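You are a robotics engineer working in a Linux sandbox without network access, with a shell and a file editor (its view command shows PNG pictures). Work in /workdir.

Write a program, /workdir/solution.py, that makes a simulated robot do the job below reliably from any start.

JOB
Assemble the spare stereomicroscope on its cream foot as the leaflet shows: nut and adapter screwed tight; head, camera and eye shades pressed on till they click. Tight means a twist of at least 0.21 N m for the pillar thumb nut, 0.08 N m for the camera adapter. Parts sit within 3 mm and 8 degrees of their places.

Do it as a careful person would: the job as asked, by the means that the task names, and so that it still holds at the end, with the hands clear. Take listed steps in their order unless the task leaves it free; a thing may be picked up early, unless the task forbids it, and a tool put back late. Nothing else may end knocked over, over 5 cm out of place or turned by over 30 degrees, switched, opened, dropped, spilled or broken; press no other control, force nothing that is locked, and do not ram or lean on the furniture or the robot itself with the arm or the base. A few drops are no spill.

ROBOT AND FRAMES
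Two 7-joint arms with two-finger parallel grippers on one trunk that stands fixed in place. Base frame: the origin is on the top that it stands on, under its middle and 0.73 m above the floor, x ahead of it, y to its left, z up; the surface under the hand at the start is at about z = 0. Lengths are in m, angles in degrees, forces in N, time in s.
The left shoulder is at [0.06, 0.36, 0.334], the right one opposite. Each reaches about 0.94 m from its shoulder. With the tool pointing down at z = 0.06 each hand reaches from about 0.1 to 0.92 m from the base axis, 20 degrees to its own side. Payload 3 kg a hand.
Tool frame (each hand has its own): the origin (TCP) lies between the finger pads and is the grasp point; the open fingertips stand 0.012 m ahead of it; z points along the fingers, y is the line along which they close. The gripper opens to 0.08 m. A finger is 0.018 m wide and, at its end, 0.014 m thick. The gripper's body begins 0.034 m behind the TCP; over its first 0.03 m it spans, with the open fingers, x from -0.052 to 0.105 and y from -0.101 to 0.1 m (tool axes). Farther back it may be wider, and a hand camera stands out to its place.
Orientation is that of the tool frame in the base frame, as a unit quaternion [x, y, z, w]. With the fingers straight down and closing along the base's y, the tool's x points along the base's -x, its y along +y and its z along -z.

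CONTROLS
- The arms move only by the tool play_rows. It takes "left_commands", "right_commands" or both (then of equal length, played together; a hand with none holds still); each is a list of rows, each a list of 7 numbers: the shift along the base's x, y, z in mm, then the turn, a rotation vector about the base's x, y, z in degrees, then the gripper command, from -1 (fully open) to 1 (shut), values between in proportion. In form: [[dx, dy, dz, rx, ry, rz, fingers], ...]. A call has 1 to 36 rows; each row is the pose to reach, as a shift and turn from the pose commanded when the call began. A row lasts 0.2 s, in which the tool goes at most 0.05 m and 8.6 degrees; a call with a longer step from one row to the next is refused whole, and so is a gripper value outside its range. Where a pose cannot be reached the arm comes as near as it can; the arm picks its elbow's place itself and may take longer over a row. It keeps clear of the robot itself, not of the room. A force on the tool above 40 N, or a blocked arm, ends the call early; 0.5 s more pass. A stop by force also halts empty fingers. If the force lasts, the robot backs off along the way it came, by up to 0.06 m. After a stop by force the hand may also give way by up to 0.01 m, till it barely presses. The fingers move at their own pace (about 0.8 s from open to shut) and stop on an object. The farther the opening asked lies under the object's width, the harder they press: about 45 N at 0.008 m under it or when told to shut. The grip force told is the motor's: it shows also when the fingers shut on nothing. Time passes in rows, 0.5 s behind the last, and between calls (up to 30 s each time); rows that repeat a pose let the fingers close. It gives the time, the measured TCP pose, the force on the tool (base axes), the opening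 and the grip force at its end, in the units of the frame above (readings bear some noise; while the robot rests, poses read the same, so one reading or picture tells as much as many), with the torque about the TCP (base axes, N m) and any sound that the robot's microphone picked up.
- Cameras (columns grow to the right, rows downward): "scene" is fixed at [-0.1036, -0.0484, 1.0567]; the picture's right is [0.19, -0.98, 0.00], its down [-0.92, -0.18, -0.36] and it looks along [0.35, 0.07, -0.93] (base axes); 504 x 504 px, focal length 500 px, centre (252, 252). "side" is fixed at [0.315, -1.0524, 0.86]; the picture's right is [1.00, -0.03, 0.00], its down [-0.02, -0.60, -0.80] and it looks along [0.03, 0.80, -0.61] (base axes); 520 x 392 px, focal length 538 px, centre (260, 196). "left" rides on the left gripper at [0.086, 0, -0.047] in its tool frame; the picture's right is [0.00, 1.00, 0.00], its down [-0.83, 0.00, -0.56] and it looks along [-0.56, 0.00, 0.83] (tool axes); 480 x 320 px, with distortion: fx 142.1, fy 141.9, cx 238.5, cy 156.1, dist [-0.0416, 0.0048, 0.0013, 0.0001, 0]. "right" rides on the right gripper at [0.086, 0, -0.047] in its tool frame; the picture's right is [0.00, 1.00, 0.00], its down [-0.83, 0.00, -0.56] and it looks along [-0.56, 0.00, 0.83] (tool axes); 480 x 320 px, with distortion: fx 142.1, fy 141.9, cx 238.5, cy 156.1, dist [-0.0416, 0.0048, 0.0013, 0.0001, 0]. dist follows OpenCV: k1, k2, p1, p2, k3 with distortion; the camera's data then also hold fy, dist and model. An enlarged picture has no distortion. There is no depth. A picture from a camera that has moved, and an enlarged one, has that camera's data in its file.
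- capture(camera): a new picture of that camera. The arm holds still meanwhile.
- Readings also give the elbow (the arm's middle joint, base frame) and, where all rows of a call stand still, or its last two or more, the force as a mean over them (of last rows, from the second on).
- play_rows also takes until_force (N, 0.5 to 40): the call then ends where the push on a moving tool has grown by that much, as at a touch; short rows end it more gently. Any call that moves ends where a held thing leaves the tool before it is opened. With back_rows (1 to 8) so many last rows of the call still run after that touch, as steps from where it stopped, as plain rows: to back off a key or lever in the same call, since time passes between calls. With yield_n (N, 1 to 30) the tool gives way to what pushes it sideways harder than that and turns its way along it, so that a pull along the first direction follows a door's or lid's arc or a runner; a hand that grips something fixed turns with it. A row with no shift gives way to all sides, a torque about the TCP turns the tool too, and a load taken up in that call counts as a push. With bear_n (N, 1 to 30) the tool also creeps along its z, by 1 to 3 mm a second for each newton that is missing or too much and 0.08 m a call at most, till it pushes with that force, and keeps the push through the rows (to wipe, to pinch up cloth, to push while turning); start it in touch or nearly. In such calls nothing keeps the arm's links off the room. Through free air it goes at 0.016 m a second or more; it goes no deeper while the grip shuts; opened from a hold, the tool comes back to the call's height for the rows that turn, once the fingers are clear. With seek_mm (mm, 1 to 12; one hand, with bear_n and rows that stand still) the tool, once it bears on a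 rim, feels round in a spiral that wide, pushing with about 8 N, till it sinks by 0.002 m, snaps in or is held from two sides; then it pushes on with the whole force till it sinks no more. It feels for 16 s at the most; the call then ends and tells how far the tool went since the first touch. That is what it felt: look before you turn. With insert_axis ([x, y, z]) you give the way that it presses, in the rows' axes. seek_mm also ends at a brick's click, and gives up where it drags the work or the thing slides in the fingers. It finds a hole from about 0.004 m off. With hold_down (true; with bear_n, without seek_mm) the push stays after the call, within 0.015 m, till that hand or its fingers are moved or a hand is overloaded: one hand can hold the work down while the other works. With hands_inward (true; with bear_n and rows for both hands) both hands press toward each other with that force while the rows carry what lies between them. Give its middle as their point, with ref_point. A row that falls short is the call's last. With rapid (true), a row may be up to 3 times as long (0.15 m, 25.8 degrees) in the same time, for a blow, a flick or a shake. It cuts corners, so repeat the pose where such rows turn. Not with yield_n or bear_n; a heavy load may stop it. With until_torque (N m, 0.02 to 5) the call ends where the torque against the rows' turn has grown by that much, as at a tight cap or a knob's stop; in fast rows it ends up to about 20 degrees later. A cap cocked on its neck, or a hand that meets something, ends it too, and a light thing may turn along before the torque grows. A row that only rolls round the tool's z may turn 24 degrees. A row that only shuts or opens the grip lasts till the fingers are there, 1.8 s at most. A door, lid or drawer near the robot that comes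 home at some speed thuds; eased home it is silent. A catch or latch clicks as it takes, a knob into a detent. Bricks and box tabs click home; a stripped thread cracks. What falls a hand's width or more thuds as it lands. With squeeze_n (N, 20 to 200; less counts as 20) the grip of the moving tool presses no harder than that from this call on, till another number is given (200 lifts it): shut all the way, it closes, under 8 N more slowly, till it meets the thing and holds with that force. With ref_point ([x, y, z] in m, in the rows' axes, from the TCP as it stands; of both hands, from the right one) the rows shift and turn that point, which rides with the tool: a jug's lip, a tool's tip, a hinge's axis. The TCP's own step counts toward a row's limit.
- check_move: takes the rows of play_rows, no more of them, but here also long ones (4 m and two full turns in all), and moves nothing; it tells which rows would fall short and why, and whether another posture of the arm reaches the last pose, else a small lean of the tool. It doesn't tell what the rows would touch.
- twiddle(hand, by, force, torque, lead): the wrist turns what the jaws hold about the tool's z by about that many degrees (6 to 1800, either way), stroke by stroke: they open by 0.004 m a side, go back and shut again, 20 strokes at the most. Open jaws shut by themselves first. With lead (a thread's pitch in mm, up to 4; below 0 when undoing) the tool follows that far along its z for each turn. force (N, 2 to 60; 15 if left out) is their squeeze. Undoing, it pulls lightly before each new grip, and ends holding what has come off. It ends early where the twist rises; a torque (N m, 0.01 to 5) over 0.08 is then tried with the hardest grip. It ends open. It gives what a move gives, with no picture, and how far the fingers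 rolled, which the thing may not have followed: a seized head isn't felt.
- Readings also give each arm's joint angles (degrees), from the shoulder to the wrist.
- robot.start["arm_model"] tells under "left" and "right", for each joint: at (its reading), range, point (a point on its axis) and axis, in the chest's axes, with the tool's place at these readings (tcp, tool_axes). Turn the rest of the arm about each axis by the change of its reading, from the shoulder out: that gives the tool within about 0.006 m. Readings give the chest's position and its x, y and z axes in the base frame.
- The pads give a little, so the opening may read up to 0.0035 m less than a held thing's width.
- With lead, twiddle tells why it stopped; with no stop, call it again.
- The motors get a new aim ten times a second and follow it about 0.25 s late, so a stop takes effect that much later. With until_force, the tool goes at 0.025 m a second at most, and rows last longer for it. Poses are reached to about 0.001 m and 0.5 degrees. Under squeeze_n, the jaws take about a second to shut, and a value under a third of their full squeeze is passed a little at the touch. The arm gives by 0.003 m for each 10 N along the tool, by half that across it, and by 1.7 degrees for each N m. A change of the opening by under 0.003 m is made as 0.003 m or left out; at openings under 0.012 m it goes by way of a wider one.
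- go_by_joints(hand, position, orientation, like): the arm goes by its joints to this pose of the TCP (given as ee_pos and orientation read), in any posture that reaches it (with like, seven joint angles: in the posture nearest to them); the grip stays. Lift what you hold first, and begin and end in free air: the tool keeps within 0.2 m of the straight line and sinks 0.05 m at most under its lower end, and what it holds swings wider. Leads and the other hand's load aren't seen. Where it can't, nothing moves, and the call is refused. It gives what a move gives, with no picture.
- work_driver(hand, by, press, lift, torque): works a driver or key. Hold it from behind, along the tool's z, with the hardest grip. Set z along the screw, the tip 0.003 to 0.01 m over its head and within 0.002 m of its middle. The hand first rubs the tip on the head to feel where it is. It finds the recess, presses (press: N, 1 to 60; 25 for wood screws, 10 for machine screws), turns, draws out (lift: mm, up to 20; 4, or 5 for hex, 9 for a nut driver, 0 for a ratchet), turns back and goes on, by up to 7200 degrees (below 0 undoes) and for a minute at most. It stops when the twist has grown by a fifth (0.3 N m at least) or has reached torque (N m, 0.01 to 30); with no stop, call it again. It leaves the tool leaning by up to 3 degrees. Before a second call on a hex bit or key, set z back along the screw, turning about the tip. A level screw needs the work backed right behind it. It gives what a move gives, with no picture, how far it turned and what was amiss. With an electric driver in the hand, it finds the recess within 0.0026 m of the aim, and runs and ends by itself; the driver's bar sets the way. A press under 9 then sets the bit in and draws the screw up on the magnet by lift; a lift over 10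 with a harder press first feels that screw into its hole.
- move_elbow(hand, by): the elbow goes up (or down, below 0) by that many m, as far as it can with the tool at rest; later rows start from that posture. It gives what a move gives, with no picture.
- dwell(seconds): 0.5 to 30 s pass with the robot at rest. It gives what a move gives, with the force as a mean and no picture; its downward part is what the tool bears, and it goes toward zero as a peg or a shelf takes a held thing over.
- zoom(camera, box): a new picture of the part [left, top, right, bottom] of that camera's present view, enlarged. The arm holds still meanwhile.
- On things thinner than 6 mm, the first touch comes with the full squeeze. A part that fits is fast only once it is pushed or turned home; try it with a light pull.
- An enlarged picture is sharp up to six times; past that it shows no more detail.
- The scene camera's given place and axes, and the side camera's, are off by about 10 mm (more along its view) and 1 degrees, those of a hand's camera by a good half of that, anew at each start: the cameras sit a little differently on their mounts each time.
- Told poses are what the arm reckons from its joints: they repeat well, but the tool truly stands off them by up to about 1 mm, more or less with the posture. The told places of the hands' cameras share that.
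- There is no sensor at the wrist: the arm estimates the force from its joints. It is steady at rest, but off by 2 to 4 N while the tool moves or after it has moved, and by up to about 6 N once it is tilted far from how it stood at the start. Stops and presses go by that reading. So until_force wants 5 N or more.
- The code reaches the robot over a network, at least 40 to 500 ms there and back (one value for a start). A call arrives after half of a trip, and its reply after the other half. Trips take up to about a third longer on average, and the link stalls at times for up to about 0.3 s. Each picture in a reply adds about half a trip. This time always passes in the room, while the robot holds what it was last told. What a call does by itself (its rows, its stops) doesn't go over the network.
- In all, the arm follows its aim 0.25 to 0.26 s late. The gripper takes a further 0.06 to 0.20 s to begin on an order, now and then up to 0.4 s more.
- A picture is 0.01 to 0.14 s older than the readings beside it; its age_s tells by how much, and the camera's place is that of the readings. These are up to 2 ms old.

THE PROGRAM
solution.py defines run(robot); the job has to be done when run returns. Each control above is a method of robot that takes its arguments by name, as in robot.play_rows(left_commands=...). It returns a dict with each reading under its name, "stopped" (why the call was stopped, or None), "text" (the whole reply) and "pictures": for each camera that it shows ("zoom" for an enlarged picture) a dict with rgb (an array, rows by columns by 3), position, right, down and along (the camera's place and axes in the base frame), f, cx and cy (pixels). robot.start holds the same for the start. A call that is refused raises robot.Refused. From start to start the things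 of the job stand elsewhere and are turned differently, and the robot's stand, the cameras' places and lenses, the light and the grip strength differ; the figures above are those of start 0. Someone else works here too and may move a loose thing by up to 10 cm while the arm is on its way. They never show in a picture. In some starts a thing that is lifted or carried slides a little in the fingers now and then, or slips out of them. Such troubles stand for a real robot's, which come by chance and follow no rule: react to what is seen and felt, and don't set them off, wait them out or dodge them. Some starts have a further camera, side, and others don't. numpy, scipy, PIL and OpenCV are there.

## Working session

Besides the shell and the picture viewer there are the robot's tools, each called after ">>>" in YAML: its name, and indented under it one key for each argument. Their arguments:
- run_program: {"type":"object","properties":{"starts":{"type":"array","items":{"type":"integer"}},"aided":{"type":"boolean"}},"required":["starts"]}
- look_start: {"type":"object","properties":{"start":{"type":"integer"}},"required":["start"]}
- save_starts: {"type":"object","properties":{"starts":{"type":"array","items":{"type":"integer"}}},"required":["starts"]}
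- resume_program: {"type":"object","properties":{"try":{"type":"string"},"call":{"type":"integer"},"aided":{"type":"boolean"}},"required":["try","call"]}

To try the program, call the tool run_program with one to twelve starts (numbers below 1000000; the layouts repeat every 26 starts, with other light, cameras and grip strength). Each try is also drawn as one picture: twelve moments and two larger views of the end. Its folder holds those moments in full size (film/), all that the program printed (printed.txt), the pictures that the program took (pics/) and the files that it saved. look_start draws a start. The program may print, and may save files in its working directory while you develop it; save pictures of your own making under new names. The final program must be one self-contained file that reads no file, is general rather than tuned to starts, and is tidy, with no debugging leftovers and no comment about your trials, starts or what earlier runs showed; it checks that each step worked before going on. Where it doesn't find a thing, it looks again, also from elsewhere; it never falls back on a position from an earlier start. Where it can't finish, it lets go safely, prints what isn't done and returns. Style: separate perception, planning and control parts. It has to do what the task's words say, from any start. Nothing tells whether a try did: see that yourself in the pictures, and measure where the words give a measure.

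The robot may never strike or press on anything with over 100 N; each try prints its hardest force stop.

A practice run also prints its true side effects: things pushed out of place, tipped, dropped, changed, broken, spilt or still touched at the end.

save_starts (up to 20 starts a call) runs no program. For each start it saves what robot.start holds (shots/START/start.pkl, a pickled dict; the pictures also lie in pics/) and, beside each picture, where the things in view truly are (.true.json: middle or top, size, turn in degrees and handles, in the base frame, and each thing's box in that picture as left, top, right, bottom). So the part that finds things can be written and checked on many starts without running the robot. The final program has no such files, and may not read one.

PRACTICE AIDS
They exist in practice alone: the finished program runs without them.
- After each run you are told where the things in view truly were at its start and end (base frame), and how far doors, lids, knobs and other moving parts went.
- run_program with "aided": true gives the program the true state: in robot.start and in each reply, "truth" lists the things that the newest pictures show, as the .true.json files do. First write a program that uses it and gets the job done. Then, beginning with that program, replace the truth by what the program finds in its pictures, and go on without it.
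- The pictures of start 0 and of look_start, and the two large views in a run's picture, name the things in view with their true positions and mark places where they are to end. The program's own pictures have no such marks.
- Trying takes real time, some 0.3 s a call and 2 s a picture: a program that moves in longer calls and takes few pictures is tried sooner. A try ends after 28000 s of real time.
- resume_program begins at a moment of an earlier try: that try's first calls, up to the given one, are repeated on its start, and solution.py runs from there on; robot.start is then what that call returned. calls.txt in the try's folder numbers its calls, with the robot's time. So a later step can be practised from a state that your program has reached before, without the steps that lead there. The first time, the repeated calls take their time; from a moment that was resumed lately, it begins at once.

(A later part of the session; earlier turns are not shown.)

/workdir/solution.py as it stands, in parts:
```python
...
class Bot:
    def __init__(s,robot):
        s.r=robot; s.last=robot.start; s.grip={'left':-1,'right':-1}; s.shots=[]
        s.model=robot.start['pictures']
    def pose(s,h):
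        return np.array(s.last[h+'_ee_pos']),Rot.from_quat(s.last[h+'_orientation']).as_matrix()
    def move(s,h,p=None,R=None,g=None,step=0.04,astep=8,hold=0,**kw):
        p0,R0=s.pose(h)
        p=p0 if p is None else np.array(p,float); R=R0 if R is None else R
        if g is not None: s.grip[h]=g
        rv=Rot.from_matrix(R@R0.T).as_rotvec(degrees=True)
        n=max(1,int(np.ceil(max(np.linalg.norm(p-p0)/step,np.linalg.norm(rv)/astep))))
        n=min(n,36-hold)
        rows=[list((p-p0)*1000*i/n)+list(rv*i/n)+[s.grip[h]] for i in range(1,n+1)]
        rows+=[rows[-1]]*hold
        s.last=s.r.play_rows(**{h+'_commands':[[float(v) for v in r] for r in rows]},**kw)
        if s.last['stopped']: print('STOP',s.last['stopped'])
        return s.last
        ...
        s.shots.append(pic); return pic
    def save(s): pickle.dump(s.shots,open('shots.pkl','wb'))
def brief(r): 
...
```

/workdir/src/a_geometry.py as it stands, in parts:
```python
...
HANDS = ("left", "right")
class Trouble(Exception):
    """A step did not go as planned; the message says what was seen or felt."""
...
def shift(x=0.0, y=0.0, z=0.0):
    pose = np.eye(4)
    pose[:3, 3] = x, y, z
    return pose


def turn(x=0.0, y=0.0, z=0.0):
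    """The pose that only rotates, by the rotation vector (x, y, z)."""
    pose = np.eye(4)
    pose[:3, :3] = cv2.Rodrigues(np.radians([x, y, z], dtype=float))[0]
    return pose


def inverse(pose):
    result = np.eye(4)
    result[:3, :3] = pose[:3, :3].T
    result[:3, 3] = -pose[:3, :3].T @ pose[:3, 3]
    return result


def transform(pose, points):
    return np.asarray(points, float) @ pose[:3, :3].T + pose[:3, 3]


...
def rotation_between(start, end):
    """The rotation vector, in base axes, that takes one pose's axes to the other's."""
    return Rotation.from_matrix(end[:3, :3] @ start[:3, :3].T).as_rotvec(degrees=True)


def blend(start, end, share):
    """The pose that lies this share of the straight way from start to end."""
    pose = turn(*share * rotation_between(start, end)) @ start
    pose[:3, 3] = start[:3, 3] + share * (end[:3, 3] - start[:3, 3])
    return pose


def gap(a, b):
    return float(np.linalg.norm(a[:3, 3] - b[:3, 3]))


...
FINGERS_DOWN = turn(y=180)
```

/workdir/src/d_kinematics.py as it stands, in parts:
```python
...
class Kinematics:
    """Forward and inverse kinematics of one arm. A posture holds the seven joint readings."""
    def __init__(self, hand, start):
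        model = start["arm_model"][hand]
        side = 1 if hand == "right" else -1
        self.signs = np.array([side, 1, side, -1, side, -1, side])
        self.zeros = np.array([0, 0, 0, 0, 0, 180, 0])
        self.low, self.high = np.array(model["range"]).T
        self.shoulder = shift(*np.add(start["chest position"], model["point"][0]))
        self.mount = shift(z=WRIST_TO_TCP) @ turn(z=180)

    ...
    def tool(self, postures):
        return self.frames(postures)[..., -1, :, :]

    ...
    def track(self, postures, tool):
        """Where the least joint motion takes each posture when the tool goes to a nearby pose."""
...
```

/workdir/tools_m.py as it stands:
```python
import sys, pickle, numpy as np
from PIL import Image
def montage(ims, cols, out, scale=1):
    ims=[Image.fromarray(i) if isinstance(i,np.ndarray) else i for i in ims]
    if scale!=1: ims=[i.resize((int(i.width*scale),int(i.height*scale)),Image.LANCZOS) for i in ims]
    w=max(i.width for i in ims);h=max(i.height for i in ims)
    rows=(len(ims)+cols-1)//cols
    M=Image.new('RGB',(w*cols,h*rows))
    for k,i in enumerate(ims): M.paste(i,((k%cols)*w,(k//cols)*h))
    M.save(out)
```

```bash
cd /workdir; cat > src/e_planning.py <<'E'
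# ======================================================================================
# Planning: clearances, postures and routes
# ======================================================================================

@dataclass
class Block:
    """An obstacle: a rectangle of half sides `core`, grown by `radius`, +-`half` high in its pose."""
    pose: np.ndarray
    core: tuple
    radius: float
    half: float


def post(x, y, radius, bottom, top):
    return Block(shift(x, y, (bottom + top) / 2), (0, 0), radius, (top - bottom) / 2)


def box(low, high, frame=np.eye(4)):
    half = np.subtract(high, low) / 2
    return Block(frame @ shift(*np.add(low, half)), half[:2], 0.0, half[2])


class Obstacles:
    FAR = 0.06

    def __init__(self, blocks):
        self.inverses = np.array([inverse(b.pose) for b in blocks])
        self.centres = np.array([b.pose[:3, 3] for b in blocks])
        self.sizes = np.array([[*b.core, b.radius, b.half] for b in blocks])
        self.bounds = np.hypot(np.hypot(*self.sizes.T[:2]) + self.sizes[:, 2], self.sizes[:, 3])

    def clearance(self, centres, radii):
        """The least gap, up to FAR, between the blocks and each set of balls (last axes: ball, xyz)."""
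        points = centres.reshape(-1, 3)
        radii = np.broadcast_to(radii, centres.shape[:-1]).ravel()
        squares = (points ** 2).sum(1)[:, None] - 2 * points @ self.centres.T + (self.centres ** 2).sum(1)
        ball, block = np.nonzero(squares < (self.bounds + radii.max() + self.FAR) ** 2)
        local = np.abs(np.einsum("nij,nj->ni", self.inverses[block, :3, :3], points[ball])
                       + self.inverses[block, :3, 3])
        sizes = self.sizes[block]
        outside = local[:, :2] - sizes[:, :2]
        across = np.hypot(*np.maximum(outside, 0).T) + np.minimum(outside.max(1), 0) - sizes[:, 2]
        along = local[:, 2] - sizes[:, 3]
        gaps = (np.hypot(np.maximum(across, 0), np.maximum(along, 0))
                + np.minimum(np.maximum(across, along), 0) - radii[ball])
        least = np.full(len(points), self.FAR)
        np.minimum.at(least, ball, gaps)
        return least.reshape(centres.shape[:-1]).min(axis=-1)


# Balls that cover the links: link, centre in the link's frame, radius.
LINK_BALLS = np.array([
    (0, 0, 0, -0.14, 0.06), (0, 0, 0, -0.07, 0.065), (0, 0, 0.075, 0, 0.062), (0, 0, -0.075, 0, 0.062),
    (1, 0, -0.07, 0, 0.068), (1, 0, -0.13, 0, 0.06), (1, 0, -0.19, 0, 0.058),
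    (2, 0, 0, -0.07, 0.06), (2, 0.04, 0, -0.03, 0.065), (3, 0, 0, 0.058, 0.06), (3, 0, 0, -0.058, 0.06),
    (3, -0.05, 0.035, 0, 0.062), (3, -0.0825, 0.08, 0, 0.058), (3, -0.0825, 0.14, 0, 0.058),
    (4, 0, 0, -0.19, 0.058), (4, 0, 0.06, -0.14, 0.04), (4, 0, -0.06, -0.14, 0.04),
    (4, 0, 0.08, -0.08, 0.045), (4, 0, -0.08, -0.08, 0.045), (4, 0, 0.075, 0, 0.058), (4, 0, -0.075, 0, 0.058),
    (5, 0, 0, 0, 0.058), (5, 0.088, 0.035, 0, 0.052), (5, 0.088, -0.02, 0, 0.05), (6, 0, 0, 0.075, 0.055)])
LINK_OF_BALL = LINK_BALLS[:, 0].astype(int)

# Balls that cover the gripper's body and its camera: centre in the tool frame, radius.
HAND_BALLS = np.array(
    [(x, y, -0.052, 0.018) for x in (-0.008, 0.008) for y in np.linspace(-0.086, 0.086, 13)]
    + [(0, y, -0.09, 0.036) for y in np.linspace(-0.07, 0.07, 5)]
    + [(-0.036, y, z, 0.017) for y in (-0.015, 0.015) for z in (-0.055, -0.08)]
    + [(0.089, 0, -0.054, 0.022), (0.06, 0, -0.075, 0.015)])


def hand_balls(opening):
    """The balls of the gripper with its fingers at this opening."""
    finger = np.array([(x, y, z, 0.004) for x in (-0.0055, 0.0055) for y in (0.004, 0.0105) for z in (0.008, -0.003)]
                      + [(0, 0.016, -0.014, 0.009), (0, 0.023, -0.026, 0.01)])
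    finger[:, 1] += opening / 2
    return np.vstack([HAND_BALLS, finger, finger * (1, -1, 1, 1)])


def link_centres(frames):
    return (np.einsum("...bij,bj->...bi", frames[..., LINK_OF_BALL, :3, :3], LINK_BALLS[:, 1:4])
            + frames[..., LINK_OF_BALL, :3, 3])


def carried(tools, balls):
    """The centres of balls that ride with the tool, for any array of tool poses."""
    return balls[:, :3] @ np.swapaxes(tools[..., :3, :3], -1, -2) + tools[..., None, :3, 3]


def robot_stand():
    """The camera pole with its foot and bracket, and the two arms' plinths."""
    blocks = [post(0, 0, 0.05, 0, 0.1), box((-0.12, -0.026, 0.08), (0.09, 0.026, 0.125)),
              Block(shift(0, 0, 0.1) @ turn(y=-10) @ shift(z=0.45), (0, 0), 0.03, 0.45)]
    for y in (-0.36, 0.36):
        blocks += [Block(shift(0.02, y, 0.07), (0.04, 0), 0.075, 0.07), box((-0.1, y - 0.1, 0), (0.08, y + 0.1, 0.03))]
    return blocks


def fine_path(poses, step=0.025, swing=10.0):
    path = [poses[0]]
    for start, end in zip(poses, poses[1:]):
        count = int(max(gap(start, end) / step, np.linalg.norm(rotation_between(start, end)) / swing)) + 1
        path += [blend(start, end, (index + 1) / count) for index in range(count)]
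    return path


def shortfall(value, comfortable):
    """0 where a margin is comfortable, rising to 1 where none is left."""
    return np.clip(1 - value / comfortable, 0, 1) ** 2


class Planner:
    """Plans for one arm among obstacles that stand still."""

    def __init__(self, kinematics, blocks):
        self.kinematics = kinematics
        self.obstacles = Obstacles(blocks)

    def arm_clearance(self, postures):
        """The least gap of the links to the room, and of the wrist and hand to the arm itself."""
        frames = self.kinematics.frames(postures)
        centres, radii = link_centres(frames), LINK_BALLS[:, 4]
        moving = LINK_OF_BALL > 1
        room = self.obstacles.clearance(centres[:, moving], radii[moving])
        table = (centres[:, moving, 2] - radii[moving]).min(axis=1)
        outer, inner = LINK_OF_BALL > 4, LINK_OF_BALL < 2
        body = hand_balls(0.08)[::2]
        far = np.concatenate([centres[:, outer], carried(frames[:, -1], body)], axis=1)
        apart = np.linalg.norm(far[:, :, None] - centres[:, None, inner], axis=-1)
        itself = (apart - np.append(radii[outer], body[:, 3])[:, None] - radii[inner]).min(axis=(1, 2))
        return np.minimum(np.minimum(room, table), itself)

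    def hand_clearance(self, tools, balls):
        """The least gap of the gripper to the obstacles; below 0 too where it would meet the table."""
        centres = carried(np.asarray(tools), balls)
        table = (centres[..., 2] - balls[:, 3]).min(axis=-1)
        return np.where(table < 0, table, self.obstacles.clearance(centres, balls[:, 3]))

    def postures_for(self, poses, near):
        """Postures at the first pose from which the tool can go straight through the others, with costs."""
        first = self.kinematics.postures(poses[0])
        postures, slack, room = first, np.full(len(first), np.inf), np.full(len(first), np.inf)
        for pose in fine_path(poses):
            if not len(first):
                break
            moved, reached = self.kinematics.track(postures, pose)
            slack = np.minimum(slack, self.kinematics.slack(moved))
            room = np.minimum(room, self.arm_clearance(moved))
            good = reached & (slack > 1.5) & (room > 0.003) & (np.abs(moved - postures).max(axis=1) < 25)
            first, postures, slack, room = first[good], moved[good], slack[good], room[good]
        stretch = shortfall(postures[:, 3] - 25, 40)
        twist = np.abs(first[:, [2, 4]]).sum(axis=1) / 180
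        travel = np.abs(first - near).max(axis=1) / 180
        return first, 4 * shortfall(slack, 20) + 5 * shortfall(room, 0.05) + 3 * stretch + twist + 0.5 * travel

    def route(self, start, goal, balls):
        """Postures to pass, the goal last, on straight ways in joint space that keep clear."""
        def clearance(postures):
            tools = self.kinematics.tool(postures)
            low = (carried(tools, balls)[..., 2] - balls[:, 3]).min(axis=-1)
            return np.minimum(np.minimum(self.arm_clearance(postures), self.hand_clearance(tools, balls)), low)

        ends = np.array([start, goal])
        end_gaps = clearance(ends) - 0.002

        def clear(a, b):
            postures = np.linspace(a, b, int(np.abs(b - a).max() / 2.5) + 2)
            away = np.abs(postures[:, None] - ends).max(axis=2)
            wanted = np.minimum((end_gaps + 0.0008 * np.maximum(away - 3, 0)).min(axis=1), 0.03)
            return all((clearance(postures[k::4]) > wanted[k::4]).all() for k in range(min(4, len(postures))))

        if clear(start, goal):
            return [goal]
        random = np.random.default_rng(0)
        from_start, to_goal = [], []
        for spread in (10, 20, 30, 45, 60, 90):
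            vias = start + random.random((80, 1)) * (goal - start) + random.normal(0, spread, (80, 7))
            vias = vias[self.kinematics.slack(vias) > 8]
            vias = vias[clearance(vias) > 0.035] if len(vias) else vias
            for via in sorted(vias, key=lambda v: np.linalg.norm(v - ends, axis=1).sum())[:14]:
                first, last = clear(start, via), clear(via, goal)
                if first and last:
                    return [via, goal]
                for a, b in [(via, b) for b in to_goal if first] + [(a, via) for a in from_start if last]:
                    if clear(a, b):
                        return [a, b, goal]
                from_start += [via] * first
                to_goal += [via] * last
        return None

    def hops(self, start, goal):
        """Splits a straight way in joint space so that in each hop the tool stays near its chord."""
        places = self.kinematics.tool(np.linspace(start, goal, 13))[:, :3, 3]
        bulge = np.linalg.norm(places - np.linspace(places[0], places[-1], 13), axis=1).max()
        if bulge < 0.12 and places[:, 2].min() > min(places[0, 2], places[-1, 2]) - 0.03:
            return [goal]
        middle = (start + goal) / 2
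        return self.hops(start, middle) + self.hops(middle, goal)

E
cat > dev/base1.py <<'E'
import pickle,time
np.set_printoptions(suppress=True,linewidth=200,precision=2)
MOUNT=np.eye(4); _a=np.radians(34.05); MOUNT[:3,:3]=np.array([[0,1,0],[-np.cos(_a),0,-np.sin(_a)],[-np.sin(_a),0,np.cos(_a)]]).T; MOUNT[:3,3]=(.086,0,-.047)
PARK=np.array([0,-45,0,120,0,105,0.])
def campose(p):
    T=np.eye(4); T[:3,:3]=np.array([p['right'],p['down'],p['along']]).T; T[:3,3]=p['position']; return T
def room(mat_y,mat_back,leaf):
    b=robot_stand()
    b+=[box((-1,mat_y+.41+.19,0),(1.5,2,2)),box((mat_back+.24,-2,0),(2,2,2))]
    b+=[box((0,-.22,-.2),(.3,.22,0.003),leaf@turn(y=-55))]
    return b
class Bot:
    def __init__(s,robot,room):
        s.r=robot; s.last=robot.start; s.grip={h:-1 for h in HANDS}; s.shots=[]; s.room=room; s.things={}
        s.kin={h:Kinematics(h,robot.start) for h in HANDS}; s.cmd={h:s.pose(h) for h in HANDS}; s.load={h:np.zeros((0,4)) for h in HANDS}
        for i,t in enumerate(robot.start['truth']):
            c=t['centre']; z=t['size']; n=t['name']+('2' if t['name'] in s.things else '')
            F=shift(c[0],c[1])@turn(z=t['yaw']); t['F']=F; t['blocks']=[box((-z[0]/2,-z[1]/2,0),(z[0]/2,z[1]/2,t['foot_top_z'][1]),F)]
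            if n=='microscope foot': t['blocks']=[box((-.072,-.087,0),(.072,.087,.03),F),box((-.02,.04,0),(.02,.085,.152),F)]
            s.things[n]=t
    def pose(s,h):
        M=shift(*s.last[h+'_ee_pos']); M[:3,:3]=Rotation.from_quat(s.last[h+'_orientation']).as_matrix(); return M
    def q(s,h): return np.array(s.last[h+'_joint angles'])
    def planner(s,h,skip=(),parked=False):
        o=HANDS[1-HANDS.index(h)]; fr=s.kin[o].frames(PARK if parked else s.q(o)); hb=hand_balls(.08)[::3]
        balls=list(zip(link_centres(fr),LINK_BALLS[:,4]))+list(zip(carried(fr[-1],hb),hb[:,3]))
        return Planner(s.kin[h],s.room+[b for n,t in s.things.items() if n not in skip for b in t['blocks']]+[post(c[0],c[1],r,c[2]-r,c[2]+r) for c,r in balls])
    def balls(s,h): return np.vstack([hand_balls(s.last[h+'_width']),s.load[h]])
    def travel(s,h,q,skip=()):
        P=s.planner(h,skip); a=s.q(h)
        if np.abs(a-q).max()<2: return
        way=P.route(a,q,s.balls(h))
        if way is None: raise Trouble('no route')
        for v in way:
            for w in P.hops(a,v):
                T=s.kin[h].tool(w)
                s.last=s.r.go_by_joints(hand=h,position=T[:3,3].tolist(),orientation=Rotation.from_matrix(T[:3,:3]).as_quat().tolist(),like=w.tolist())
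                s.cmd[h]=T
                if s.last['stopped'] or np.abs(s.q(h)-w).max()>3: print('TRAVEL',s.last['stopped'],w,s.q(h))
            a=v
    def park(s,h): s.travel(h,PARK)
    def best(s,paths,hands=HANDS,skip=(),opening=.08,margin=.005):
        best=None
        for h in hands:
            P=s.planner(h,skip,True)
            for i,path in enumerate(paths):
                c=P.hand_clearance(fine_path(path),hand_balls(opening)).min()
                if c<margin: continue
                qs,cost=P.postures_for(path,s.q(h))
                if len(qs):
                    k=cost.argmin(); cc=cost[k]+5*shortfall(c,.02)
                    if best is None or cc<best[0]: best=(cc,h,i,qs[k])
        return best
    def goto(s,paths,**kw):
        b=s.best(paths,**kw)
        if b is None: return None
        _,h,i,q=b; s.park(HANDS[1-HANDS.index(h)]); s.travel(h,q,kw.get('skip',())); return h,paths[i]
    def note(s,r):
        ex={k:v for k,v in r.items() if k not in s.r.start and 'allow a turn' not in k and 'mean force' not in k}
        if r['stopped'] or ex: print('   >>',r['stopped'],ex)
        return bool(r['stopped']) or any('reach' in k for k in ex)
    def move(s,h,T=None,g=None,step=0.03,astep=8,hold=0,**kw):
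        C=s.cmd[h]; T=C if T is None else T
        if g is not None: s.grip[h]=g
        rv=rotation_between(C,T); d=(T-C)[:3,3]*1000
        n=max(1,int(np.ceil(max(np.linalg.norm(d)/1000/step,np.linalg.norm(rv)/astep)))); n=min(n,36-hold)
        rows=[list(d*i/n)+list(rv*i/n)+[s.grip[h]] for i in range(1,n+1)]; rows+=[rows[-1]]*hold
        s.last=s.r.play_rows(**{h+'_commands':[[float(v) for v in r] for r in rows]},**kw)
        s.cmd[h]=s.pose(h) if s.note(s.last) or 'bear_n' in kw or 'yield_n' in kw else T
        return s.last
    def shot(s,cam,tag,P,half):
        p=s.r.start['pictures'][cam]; C=s.pose(cam)@MOUNT if cam in HANDS else campose(p)
        x,y,z=transform(inverse(C),P); x/=z; y/=z
        if cam in HANDS: k=1-.0416*(x*x+y*y)+.0048*(x*x+y*y)**2; x*=k; y*=k
        u,v=p['cx']+p['f']*x,p['cy']+p['f']*y; H,W=p['rgb'].shape[:2]
        hh=min(half*p['f']/z*np.sqrt(1+x*x+y*y),H/2); hw=hh*W/H
        u=np.clip(u,hw,W-hw); v=np.clip(v,hh,H-hh)
        pic=s.r.zoom(camera=cam,box=[int(u-hw),int(v-hh),int(u+hw),int(v+hh)])['pictures']['zoom']
        pic=dict(pic,tag=tag,cam=cam,state={k:v for k,v in s.last.items() if k not in('pictures','text','truth')})
        s.shots.append(pic); return pic
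    def save(s): pickle.dump(s.shots,open('shots.pkl','wb'))
def looking(P,dist,az,slant,off=0):
    """tool pose whose camera sees P from dist, slant degrees from the vertical; off: degrees below the picture's middle"""
    T=turn(z=az)@turn(y=-(slant-34-off))@FINGERS_DOWN
    C=T@MOUNT; ray=(turn(z=az)@turn(y=-slant))[:3,:3]@[0,0,-1]
    T[:3,3]=np.array(P)-dist*ray-C[:3,3]; return T
E
cat src/a_geometry.py src/d_kinematics.py src/e_planning.py dev/base1.py > solution.py; cat >> solution.py <<'E'
def run(robot):
    b=Bot(robot,room(.04,.485,shift(.51,.03))); T0=time.time()
    b.things['camera']=dict(centre=[.405,-.372,.015],size=[.045,.045,.03],blocks=[post(.405,-.372,.025,0,.035)])
    b.things['shade']=dict(centre=[.435,-.125,.008],size=[.03,.03,.016],blocks=[post(.435,-.125,.02,0,.02)])
    try:
        for h in HANDS: b.park(h)
        for h in HANDS: b.shot('side','arm',b.pose(h)[:3,3]+[-.1,0,.1],.4)
        for n,hand in [('microscope foot','left'),('stage disc','left'),('stage clip2','left'),('stop collar','left'),('focus arm','left'),('blue focus wheel','left'),('pillar thumb nut','left'),('zoom objective','left'),
                  ('microscope foot','right'),('yellow-banded light ring','right'),('ribbed zoom ring','right'),('eyepiece2','right'),('binocular head','right'),('camera adapter','right'),('camera','right'),('shade','right')]:
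            t=b.things[n]; P=np.array(t['centre']); half=np.linalg.norm(t['size'])/2+.006; k=0
            if 'foot' in n: P[2]=.05
            for az,slant,off in [(0,25,-9),(60,55,10),(120,25,-9),(180,55,10),(240,25,-9),(300,55,10)]:
                for dist in ((.3,.35) if 'foot' in n else (.17,.22,.28)):
                    r=b.goto([[looking(P,dist,az+d,slant,off)] for d in (0,-15,15)],hands=[hand],margin=.02)
                    if r: b.shot(hand,n,P,half); k+=1; break
            print(n,k,round(time.time()-T0))
    finally:
        b.save()
E
```

```text
(no output)
```

>>> run_program:
  starts: [0]
  aided: true

```text
start 0: the program crashed; ended at 0 s after 0 calls; force stops 0; side effects: none; picture: runs/006_start0/film.png
truly, at the start (base frame, m): microscope foot middle [0.371, 0.078, 0.076], turned -73.0 degrees; stage disc middle [0.323, 0.276, 0.005], turned 160.0 degrees; stage clip middle [0.454, 0.213, 0.009], turned 159.0 degrees; stage clip middle [0.402, 0.358, 0.009], turned -118.0 degrees; stop collar middle [0.403, 0.27, 0.012], turned -174.0 degrees; focus arm middle [0.448, 0.479, 0.024], turned -96.0 degrees; blue focus wheel middle [0.335, 0.396, 0.01], turned 88.0 degrees; blue focus wheel middle [0.258, 0.377, 0.01], turned 79.0 degrees; yellow-banded light ring middle [0.198, -0.097, 0.018], turned 168.0 degrees; zoom objective middle [0.211, -0.288, 0.044], turned 174.0 degrees; ribbed zoom ring middle [0.323, -0.235, 0.01], turned -22.0 degrees; eyepiece middle [0.196, 0.0, 0.025], turned 167.0 degrees; eyepiece middle [0.431, -0.185, 0.025], turned -43.0 degrees; pillar thumb nut middle [0.227, 0.194, 0.01], turned 163.0 degrees; binocular head middle [0.295, -0.129, 0.035], turned -80.0 degrees; camera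 adapter middle [0.12, -0.105, 0.015], turned 119.0 degrees
truly, at the end (base frame, m): microscope foot middle [0.371, 0.078, 0.076], turned -73.0 degrees; stage disc middle [0.323, 0.276, 0.005], turned 160.0 degrees; stage clip middle [0.454, 0.213, 0.009], turned 159.0 degrees; stage clip middle [0.402, 0.358, 0.009], turned -118.0 degrees; stop collar middle [0.403, 0.27, 0.012], turned -174.0 degrees; focus arm middle [0.448, 0.479, 0.024], turned -96.0 degrees; blue focus wheel middle [0.335, 0.396, 0.01], turned 88.0 degrees; blue focus wheel middle [0.258, 0.377, 0.01], turned 79.0 degrees; yellow-banded light ring middle [0.198, -0.097, 0.018], turned 168.0 degrees; zoom objective middle [0.211, -0.288, 0.044], turned 174.0 degrees; ribbed zoom ring middle [0.323, -0.235, 0.01], turned -22.0 degrees; eyepiece middle [0.196, 0.0, 0.025], turned 167.0 degrees; eyepiece middle [0.431, -0.185, 0.025], turned -43.0 degrees; pillar thumb nut middle [0.227, 0.194, 0.01], turned 163.0 degrees; binocular head middle [0.295, -0.129, 0.035], turned -80.0 degrees; camera adapter middle [0.12, -0.105, 0.015], turned 119.0 degrees
Traceback (most recent call last):
  File "solution.py", line 458, in run
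    for h in HANDS: b.park(h)
                    ~~~~~~^^^
  File "solution.py", line 407, in park
    def park(s,h): s.travel(h,PARK)
                   ~~~~~~~~^^^^^^^^
  File "solution.py", line 398, in travel
    way=P.route(a,q,s.balls(h))
  File "solution.py", line 331, in route
    end_gaps = clearance(ends) - 0.002
               ~~~~~~~~~^^^^^^
  File "solution.py", line 328, in clearance
    return np.minimum(np.minimum(self.arm_clearance(postures), self.hand_clearance(tools, balls)), low)
                                 ~~~~~~~~~~~~~~~~~~^^^^^^^^^^
  File "solution.py", line 289, in arm_clearance
    centres, radii = link_centres(frames), LINK_BALLS[:, 4]
                     ~~~~~~~~~~~~^^^^^^^^
  File "solution.py", line 248, in link_centres
    return (np.einsum("...bij,bj->...bi", frames[..., LINK_OF_BALL, :3, :3], LINK_BALLS[:, 1:4])
            ~~~~~~~~~~~~~~~~~~~~~~~~~~~~~~~~~~~~~~~~~~~~~~~~~~~~~~~~~~~~~~~~~~~~~~~~~~~~~~~~~~~~
ValueError: operands could not be broadcast together with shapes (2,25,3) (25,2,3)
```

```bash
cd /workdir; python3 - <<'E'
s=open('src/e_planning.py').read()
a=s.index('def link_centres'); b=s.index('def carried')
s=s[:a]+'''def link_centres(frames):
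    links = np.take(frames, LINK_OF_BALL, axis=-3)
    return np.einsum("...bij,bj->...bi", links[..., :3, :3], LINK_BALLS[:, 1:4]) + links[..., :3, 3]


'''+s[b:]
open('src/e_planning.py','w').write(s)
t=open('solution.py').read(); open('dev/exp_collect.py','w').write(t[t.index('def run(robot)'):])
E
cat > dev/mock.py <<'E'
import pickle,json,glob,sys,runpy,numpy as np,os
from scipy.spatial.transform import Rotation
G=runpy.run_path('/workdir/solution.py')
class Mock:
    class Refused(Exception): pass
    def __init__(s,i):
        s.start=pickle.load(open(f'/workdir/shots/{i}/start.pkl','rb')); seen={}
        for f in glob.glob(f'/workdir/shots/{i}/pics/*.true.json'):
            for t in json.load(open(f))['things']: seen[(t['name'],tuple(t['centre']))]=t
        order=[(t['name'],tuple(t['centre'])) for t in json.load(open(f'/workdir/shots/{i}/pics/000_scene.true.json'))['things']]
        s.start['truth']=[seen.pop(k) for k in order]+list(seen.values()); s.s=dict(s.start); s.k={h:G['Kinematics'](h,s.start) for h in('left','right')}; s.n=0
    def setq(s,h,q):
        T=s.k[h].tool(np.array(q)); s.s=dict(s.s); s.s[h+'_joint angles']=list(q); s.s[h+'_ee_pos']=list(T[:3,3]); s.s[h+'_orientation']=list(Rotation.from_matrix(T[:3,:3]).as_quat()); return s.s
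    def go_by_joints(s,hand,position,orientation,like): s.n+=1; return s.setq(hand,like)
    def play_rows(s,left_commands=None,right_commands=None,**kw):
        for h,rows in(('left',left_commands),('right',right_commands)):
            if rows:
                q=np.array(s.s[h+'_joint angles'])[None]; T0=s.k[h].tool(q[0])
                for r in rows:
                    T=G['turn'](*r[3:6])@T0; T[:3,3]=T0[:3,3]+np.array(r[:3])/1000; q,_=s.k[h].track(q,T)
                s.setq(h,q[0]); s.s[h+'_width']=.04*(1-rows[-1][6])
        return s.s
    def zoom(s,camera,box): return dict(s.s,pictures={'zoom':s.start['pictures'][camera]})
    def capture(s,camera): return dict(s.s,pictures={camera:s.start['pictures'][camera]})
    def __getattr__(s,n): return lambda **kw: s.s
os.makedirs('/tmp/mock',exist_ok=True); os.chdir('/tmp/mock')
m=Mock(int(sys.argv[1])); G['run'](m); print('joint moves',m.n)
E
cat src/a_geometry.py src/d_kinematics.py src/e_planning.py dev/base1.py dev/exp_collect.py > solution.py; time python3 dev/mock.py 0
```

```text
microscope foot 6 0
stage disc 6 0
stage clip2 6 0
stop collar 6 0
focus arm 6 1
blue focus wheel 6 1
pillar thumb nut 5 1
zoom objective 5 1
microscope foot 6 1Traceback (most recent call last):
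  File "/workdir/dev/mock.py", line 27, in <module>
    m=Mock(int(sys.argv[1])); G['run'](m); print('joint moves',m.n)
                              ~~~~~~~~^^^
  File "/workdir/solution.py", line 466, in run
    r=b.goto([[looking(P,dist,az+d,slant,off)] for d in (0,-15,15)],hands=[hand],margin=.02)
  File "/workdir/solution.py", line 423, in goto
    _,h,i,q=b; s.park(HANDS[1-HANDS.index(h)]); s.travel(h,q,kw.get('skip',())); return h,paths[i]
                                                ~~~~~~~~^^^^^^^^^^^^^^^^^^^^^^^
  File "/workdir/solution.py", line 399, in travel
    if way is None: raise Trouble('no route')
                    ^^^^^^^^^^^^^^^^^^^^^^^^^
<run_path>.Trouble: no route

real	0m1.875s
user	0m2.998s
sys	0m0.055s
```

```bash
cd /workdir; python3 - <<'E'
s=open('src/e_planning.py').read()
a=s.index('    def route('); b=s.index('    def hops(')
s=s[:a]+'''    def route(self, start, goal, balls):
        """Postures to pass, the goal last, on straight ways in joint space that keep clear; or None."""
        def clearance(postures):
            tools = self.kinematics.tool(postures)
            low = (carried(tools, balls)[..., 2] - balls[:, 3]).min(axis=-1)
            return np.minimum(np.minimum(self.arm_clearance(postures), self.hand_clearance(tools, balls)), low)

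        ends = np.array([start, goal])
        end_gaps = clearance(ends) - 0.002

        def advance(a, b):
            """The farthest posture on the way from a to b with room to spare; less will do near the ends."""
            postures = np.linspace(a, b, int(np.abs(b - a).max() / 2.5) + 2)
            away = np.abs(postures[:, None] - ends).max(axis=2)
            wanted = np.minimum((end_gaps + 0.0006 * np.maximum(away - 4, 0)).min(axis=1), 0.025)
            tight = np.flatnonzero(clearance(postures) < wanted)
            return postures[max(tight[0] - 2, 0)] if len(tight) else b

        def grow(tree, aim):
            way = min(tree, key=lambda branch: np.linalg.norm((branch[-1] - aim) * JOINT_WEIGHTS))
            tree.append(way + [advance(way[-1], aim)])
            return tree[-1]

        def shortened(way):
            if len(way) == 1:
                return []
            skip = next(k for k in range(len(way) - 1, 0, -1) if k == 1 or advance(way[0], way[k]) is way[k])
            return [way[skip]] + shortened(way[skip:])

        if advance(start, goal) is goal:
            return [goal]
        random = np.random.default_rng(0)
        trees = [[start]], [[goal]]
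        for index in range(800):
            between = start + random.random() * (goal - start)
            aim = between + random.random() * (PARKED - between) + random.normal(0, 15 + index / 8, 7)
            aim = np.clip(aim, self.kinematics.low + 5, self.kinematics.high - 5)
            one = grow(trees[index % 2], aim)
            other = grow(trees[1 - index % 2], one[-1])
            if other[-1] is one[-1]:
                return shortened(other + one[-2::-1] if index % 2 else one + other[-2::-1])
        return None

'''+s[b:]
s=s.replace('''class Planner:
''','''PARKED = np.array([0.0, -45.0, 0.0, 120.0, 0.0, 105.0, 0.0])
JOINT_WEIGHTS = np.array([1.0, 1.0, 0.8, 0.8, 0.4, 0.4, 0.2])


class Planner:
''')
open('src/e_planning.py','w').write(s)
E
cat src/a_geometry.py src/d_kinematics.py src/e_planning.py dev/base1.py dev/exp_collect.py > solution.py; time python3 dev/mock.py 0
```

```text
microscope foot 6 0
stage disc 6 0
stage clip2 6 0
stop collar 6 1
focus arm 6 1
blue focus wheel 6 1
pillar thumb nut 5 1
zoom objective 5 1
microscope foot 6 1
yellow-banded light ring 6 5
ribbed zoom ring 6 7
eyepiece2 6 8
binocular head 6 8
camera adapter 5 9
camera 6 9
shade 5 10
joint moves 180
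real	0m9.950s
user	0m19.351s
sys	0m0.111s
```

>>> run_program:
  starts: [0]
  aided: true

```text
start 0: the program crashed; ended at 174 s after 96 calls; force stops 0; side effects: none; picture: runs/007_start0/film.png
truly, at the start (base frame, m): microscope foot middle [0.371, 0.078, 0.076], turned -73.0 degrees; stage disc middle [0.323, 0.276, 0.005], turned 160.0 degrees; stage clip middle [0.454, 0.213, 0.009], turned 159.0 degrees; stage clip middle [0.402, 0.358, 0.009], turned -118.0 degrees; stop collar middle [0.403, 0.27, 0.012], turned -174.0 degrees; focus arm middle [0.448, 0.479, 0.024], turned -96.0 degrees; blue focus wheel middle [0.335, 0.396, 0.01], turned 88.0 degrees; blue focus wheel middle [0.258, 0.377, 0.01], turned 79.0 degrees; yellow-banded light ring middle [0.198, -0.097, 0.018], turned 168.0 degrees; zoom objective middle [0.211, -0.288, 0.044], turned 174.0 degrees; ribbed zoom ring middle [0.323, -0.235, 0.01], turned -22.0 degrees; eyepiece middle [0.196, 0.0, 0.025], turned 167.0 degrees; eyepiece middle [0.431, -0.185, 0.025], turned -43.0 degrees; pillar thumb nut middle [0.227, 0.194, 0.01], turned 163.0 degrees; binocular head middle [0.295, -0.129, 0.035], turned -80.0 degrees; camera adapter middle [0.12, -0.105, 0.015], turned 119.0 degrees
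truly, at the end (base frame, m): microscope foot middle [0.371, 0.078, 0.076], turned -73.0 degrees; stage disc middle [0.323, 0.276, 0.005], turned 160.0 degrees; stage clip middle [0.454, 0.213, 0.009], turned 159.0 degrees; stage clip middle [0.402, 0.358, 0.009], turned -118.0 degrees; stop collar middle [0.403, 0.27, 0.012], turned -174.0 degrees; focus arm middle [0.448, 0.479, 0.024], turned -96.0 degrees; blue focus wheel middle [0.335, 0.396, 0.01], turned 88.0 degrees; blue focus wheel middle [0.258, 0.377, 0.01], turned 79.0 degrees; yellow-banded light ring middle [0.198, -0.097, 0.018], turned 168.0 degrees; zoom objective middle [0.211, -0.288, 0.044], turned 174.0 degrees; ribbed zoom ring middle [0.323, -0.235, 0.01], turned -22.0 degrees; eyepiece middle [0.196, 0.0, 0.025], turned 167.0 degrees; eyepiece middle [0.431, -0.185, 0.025], turned -43.0 degrees; pillar thumb nut middle [0.227, 0.194, 0.01], turned 163.0 degrees; binocular head middle [0.295, -0.129, 0.035], turned -80.0 degrees; camera adapter middle [0.12, -0.105, 0.015], turned 119.0 degrees
4  -38.1   87.9  161.4   66.3   42.4 -147.3]
stage clip2 6 23
TRAVEL stopped (left hand): the arm was blocked; the commanded pose is now the measured one [  2.57 -69.75  -3.18 106.82  -9.15  83.12 -31.62] [ -9.2 -30.9 -18.6 123.8  34.1  92.7 -37. ]
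stop collar 6 32
TRAVEL None [ -4.05   1.4  -12.33 152.83   0.68  25.81 -17.  ] [-10.1   1.3  -6.4 153.    0.3  25.7 -16.7]
TRAVEL None [ -5.64   4.48  -8.52 159.13 -39.39  14.17  99.  ] [ -1.1   4.4 -12.9 159.3 -38.6  14.   98.5]
TRAVEL None [ 41.56  -0.73 -60.92 155.16  -1.5   25.21  87.  ] [ 19.2  -0.5 -38.4 155.1  -0.8  25.5  86.5]
TRAVEL None [ -29.8    -1.51   14.63  156.63    0.91   24.84 -121.  ] [ -20.3   -1.3    5.1  156.5    0.6   24.9 -120.6]
TRAVEL None [  -8.84    5.    -11.19  157.87   41.71   16.55 -105.  ] [ -12.     5.    -8.2  157.8   41.2   16.6 -104.7]
focus arm 6 38
TRAVEL None [ 37.26  10.56 -14.92 157.44 142.72 -13.62 -61.  ] [ 33.5  10.3 -10.5 158.  139.6 -14.  -57.4]
TRAVEL None [  23.81    2.1   -27.24  163.18   -5.83   25.51 -193.  ] [  20.5    2.   -24.   163.1   -5.9   25.6 -193.3]
TRAVEL None [ -40.6     9.55    0.52  159.86 -131.07  -14.49   47.  ] [ -38.     9.6   -2.9  160.4 -128.1  -14.9   43. ]
blue focus wheel 6 46
TRAVEL None [ 109.53   10.33  -75.38  154.52 -155.59  -24.82 -153.  ] [ 105.4    8.8  -70.5  154.1 -158.8  -24.4 -149.2]
Traceback (most recent call last):
  File "solution.py", line 478, in run
    r=b.goto([[looking(P,dist,az+d,slant,off)] for d in (0,-15,15)],hands=[hand],margin=.02)
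  File "solution.py", line 435, in goto
    _,h,i,q=b; s.park(HANDS[1-HANDS.index(h)]); s.travel(h,q,kw.get('skip',())); return h,paths[i]
                                                ~~~~~~~~^^^^^^^^^^^^^^^^^^^^^^^
  File "solution.py", line 415, in travel
    s.last=s.r.go_by_joints(hand=h,position=T[:3,3].tolist(),orientation=Rotation.from_matrix(T[:3,:3]).as_quat().tolist(),like=w.tolist())
           ~~~~~~~~~~~~~~~~^^^^^^^^^^^^^^^^^^^^^^^^^^^^^^^^^^^^^^^^^^^^^^^^^^^^^^^^^^^^^^^^^^^^^^^^^^^^^^^^^^^^^^^^^^^^^^^^^^^^^^^^^^^^^^^^
Refused: it found no way there; nothing moved
```

```bash
cd /workdir; head -20 runs/007_start0/printed.txt; sed -n 25,70p runs/007_start0/calls.txt | tr '\n' ';'; python3 -c "
from tools_m import *
S=pickle.load(open('runs/007_start0/shots.pkl','rb'))
for s in S[18:28]: print(s['tag'],s['state']['t'],s['state']['left_joint angles'],s['state']['left_ee_pos'])
"
```

```text
TRAVEL None [  51.11  -10.85   -8.57  139.77   -2.07   50.98 -181.  ] [  46.9  -10.7   -4.5  139.7   -0.9   50.9 -182.1]
TRAVEL None [-24.45 -53.24  58.67 170.88  66.37  59.04 -97.  ] [-21.8 -50.   55.9 171.2  64.   55.6 -95.5]
microscope foot 6 8
TRAVEL None [ -23.89   13.81   47.16  145.51  157.19  -26.84 -137.  ] [ -26.2   14.5   50.2  145.8  154.9  -27.1 -134.2]
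TRAVEL None [ 48.6   12.78   0.07 155.67 137.55 -16.41 -45.  ] [ 45.8  12.6   3.1 156.2 135.5 -16.5 -42.9]
stage disc 6 16
TRAVEL None [ 21.27  14.89   2.05 148.11 139.63 -16.71 -73.  ] [ 16.7  14.6   7.7 149.2 134.5 -17.1 -67.2]
TRAVEL None [ -70.7   -42.46   88.71  161.09   69.42   46.13 -149.  ] [ -70.4  -38.1   87.9  161.4   66.3   42.4 -147.3]
stage clip2 6 23
TRAVEL stopped (left hand): the arm was blocked; the commanded pose is now the measured one [  2.57 -69.75  -3.18 106.82  -9.15  83.12 -31.62] [ -9.2 -30.9 -18.6 123.8  34.1  92.7 -37. ]
stop collar 6 32
TRAVEL None [ -4.05   1.4  -12.33 152.83   0.68  25.81 -17.  ] [-10.1   1.3  -6.4 153.    0.3  25.7 -16.7]
TRAVEL None [ -5.64   4.48  -8.52 159.13 -39.39  14.17  99.  ] [ -1.1   4.4 -12.9 159.3 -38.6  14.   98.5]
TRAVEL None [ 41.56  -0.73 -60.92 155.16  -1.5   25.21  87.  ] [ 19.2  -0.5 -38.4 155.1  -0.8  25.5  86.5]
TRAVEL None [ -29.8    -1.51   14.63  156.63    0.91   24.84 -121.  ] [ -20.3   -1.3    5.1  156.5    0.6   24.9 -120.6]
TRAVEL None [  -8.84    5.    -11.19  157.87   41.71   16.55 -105.  ] [ -12.     5.    -8.2  157.8   41.2   16.6 -104.7]
focus arm 6 38
TRAVEL None [ 37.26  10.56 -14.92 157.44 142.72 -13.62 -61.  ] [ 33.5  10.3 -10.5 158.  139.6 -14.  -57.4]
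TRAVEL None [  23.81    2.1   -27.24  163.18   -5.83   25.51 -193.  ] [  20.5    2.   -24.   163.1   -5.9   25.6 -193.3]
TRAVEL None [ -40.6     9.55    0.52  159.86 -131.07  -14.49   47.  ] [ -38.     9.6   -2.9  160.4 -128.1  -14.9   43. ]
25 41.3 s zoom;26 45.4 s go_by_joints;27 48.6 s go_by_joints;28 48.7 s zoom;29 52.2 s go_by_joints;30 52.3 s zoom;31 56.4 s go_by_joints;32 56.5 s zoom;33 60.6 s go_by_joints;34 60.8 s zoom;35 63.2 s go_by_joints;36 65.5 s go_by_joints;37 65.6 s zoom;38 71.8 s go_by_joints;39 71.9 s zoom;40 75.0 s go_by_joints;41 75.1 s zoom;42 76.7 s go_by_joints;43 76.8 s zoom;44 81.1 s go_by_joints;45 81.2 s zoom;46 84.3 s go_by_joints;47 87.6 s go_by_joints;48 87.7 s zoom;49 89.2 s go_by_joints;50 89.3 s zoom;51 91.3 s go_by_joints;52 93.4 s go_by_joints;53 95.6 s go_by_joints;54 98.0 s go_by_joints;55 100.2 s go_by_joints;56 102.5 s go_by_joints;57 102.7 s zoom;58 105.3 s go_by_joints;59 105.4 s zoom;60 110.2 s go_by_joints;61 110.3 s zoom;62 114.2 s go_by_joints;63 114.3 s zoom;64 117.9 s go_by_joints;65 118.1 s zoom;66 120.3 s go_by_joints;67 120.5 s zoom;68 127.8 s go_by_joints;69 128.0 s zoom;70 130.4 s go_by_joints;stage clip2 75.0 [-70.4, -38.1, 87.9, 161.4, 66.3, 42.4, -147.3] [0.3984, 0.3445, 0.116]
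stage clip2 76.7 [-94.7, -37.7, 98.8, 160.0, 83.5, 47.7, -144.7] [0.3904, 0.4021, 0.0766]
stop collar 81.1 [6.7, -3.2, 8.3, 161.9, 1.2, 21.4, -1.2] [0.4166, 0.2666, 0.1191]
stop collar 87.6 [113.3, 31.6, -71.8, 158.1, 52.3, 26.1, 67.5] [0.3907, 0.2253, 0.0793]
stop collar 89.2 [118.4, 35.0, -92.3, 160.4, 62.9, 40.4, 74.5] [0.3992, 0.2837, 0.1188]
stop collar 102.5 [4.7, 9.9, 5.6, 150.1, 7.2, 30.1, -161.2] [0.4475, 0.282, 0.0797]
stop collar 105.3 [10.7, -5.2, 6.7, 164.5, 1.3, 20.7, -88.7] [0.399, 0.2563, 0.1188]
stop collar 110.2 [6.7, 12.5, -14.3, 151.8, -127.4, -14.7, 76.6] [0.3709, 0.3028, 0.0799]
focus arm 114.2 [-10.1, 1.3, -6.4, 153.0, 0.3, 25.7, -16.7] [0.4621, 0.4791, 0.1315]
focus arm 117.9 [-1.1, 4.4, -12.9, 159.3, -38.6, 14.0, 98.5] [0.4358, 0.435, 0.0923]
```

View /workdir/runs/007_start0/film.png

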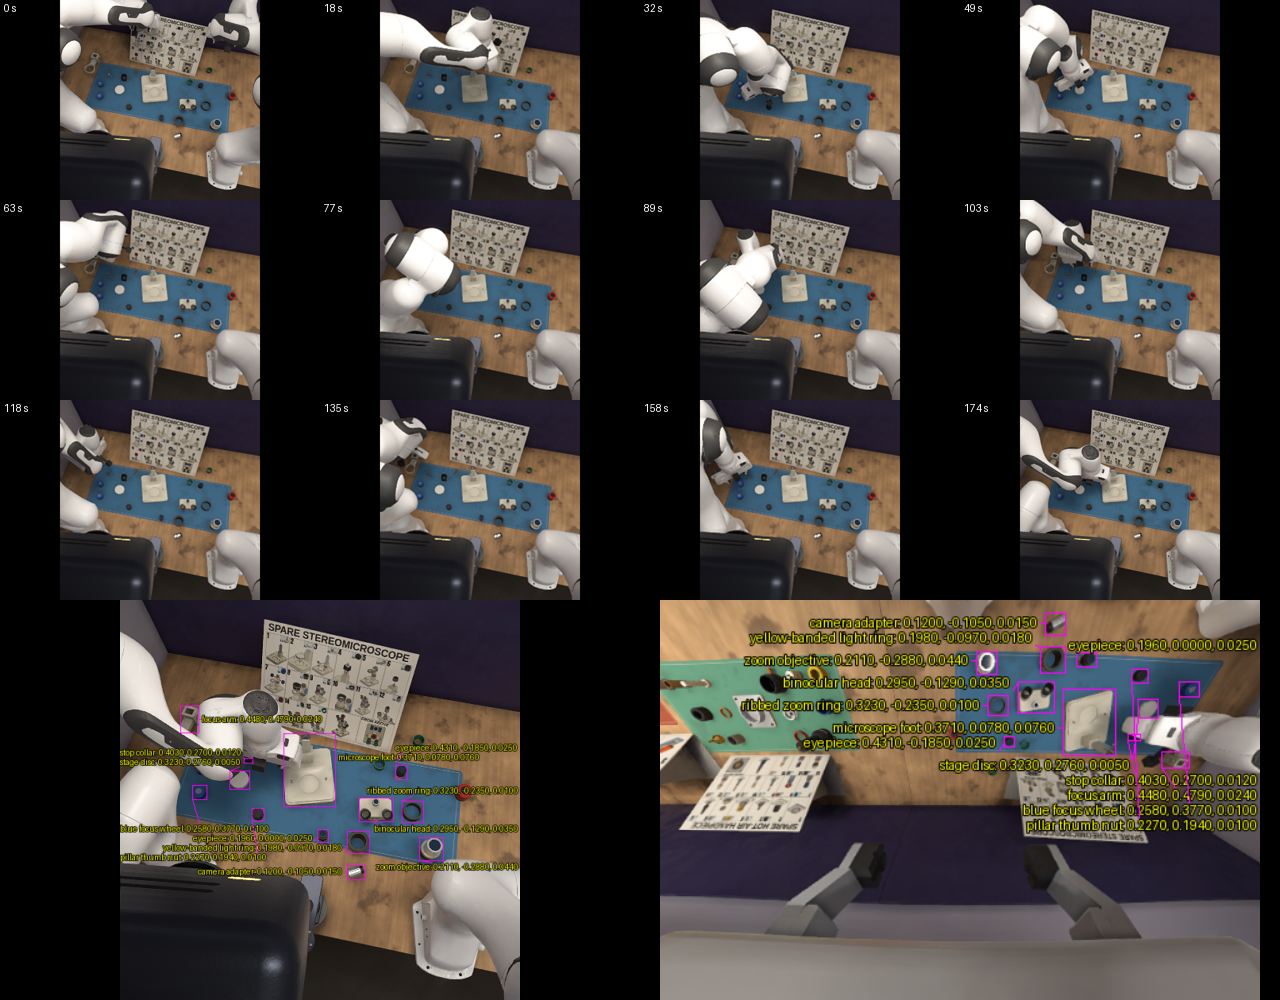

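```bash
cd /workdir; cat > dev/lib.py <<'E'
import sys,os,glob; sys.path.insert(0,'/workdir'); os.chdir('/workdir')
from tools_m import montage, Image
for f in ('src/a_geometry.py','src/d_kinematics.py','src/e_planning.py','dev/base1.py'): exec(open(f).read())
def proj(p,P):
    c=transform(inverse(campose(p)),P); return np.stack([p['cx']+p['f']*c[...,0]/c[...,2],p['cy']+p['f']*c[...,1]/c[...,2]],-1),c[...,2]
E
cat > dev/t.py <<'E'
exec(open('/workdir/dev/lib.py').read())
s=pickle.load(open('shots/0/start.pkl','rb')); k=Kinematics('left',s)
for q in ([-9.2,-30.9,-18.6,123.8,34.1,92.7,-37.],[2.57,-69.75,-3.18,106.82,-9.15,83.12,-31.62]):
    fr=k.frames(np.array(q)); c=link_centres(fr); hb=hand_balls(.08); h=carried(fr[-1],hb)
    print(fr[-1][:3,3],fr[3][:3,3],(c+LINK_BALLS[:,4:]).max(0),(c-LINK_BALLS[:,4:]).min(0),(h+hb[:,3:]).max(0))
ims=[]
for i,cam in((2,'side'),(5,'side'),(3,'scene'),(4,'side'),(1,'scene'),(7,'scene')):
    s=pickle.load(open(f'shots/{i}/start.pkl','rb')); p=s['pictures'][cam]; im=p['rgb'].copy()
    for hd in HANDS:
        k=Kinematics(hd,s); fr=k.frames(np.array(s[hd+'_joint angles'])); hb=hand_balls(.08)
        for C,R,col in((link_centres(fr),LINK_BALLS[:,4],(255,0,0)),(carried(fr[-1],hb),hb[:,3],(0,255,0))):
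            uv,z=proj(p,C); m=np.zeros(im.shape[:2],'u1')
            for a,d,r in zip(uv,z,R):
                if d>.05: cv2.circle(m,tuple(a.astype(int)),int(r*p['f']/d),1,-1)
            cv2.drawContours(im,cv2.findContours(m,cv2.RETR_LIST,cv2.CHAIN_APPROX_NONE)[0],-1,col,1)
    ims.append(im)
montage(ims,3,'m.png')
E
python3 dev/t.py
```

```text
[0.43 0.44 0.54] [-0.04  0.37  0.65] [0.46 0.65 0.81] [-0.12  0.22  0.13] [0.48 0.59 0.68]
[0.18 0.41 0.85] [-0.21  0.38  0.52] [0.13 0.52 1.02] [-0.29  0.22  0.13] [0.2  0.5  0.96]
```

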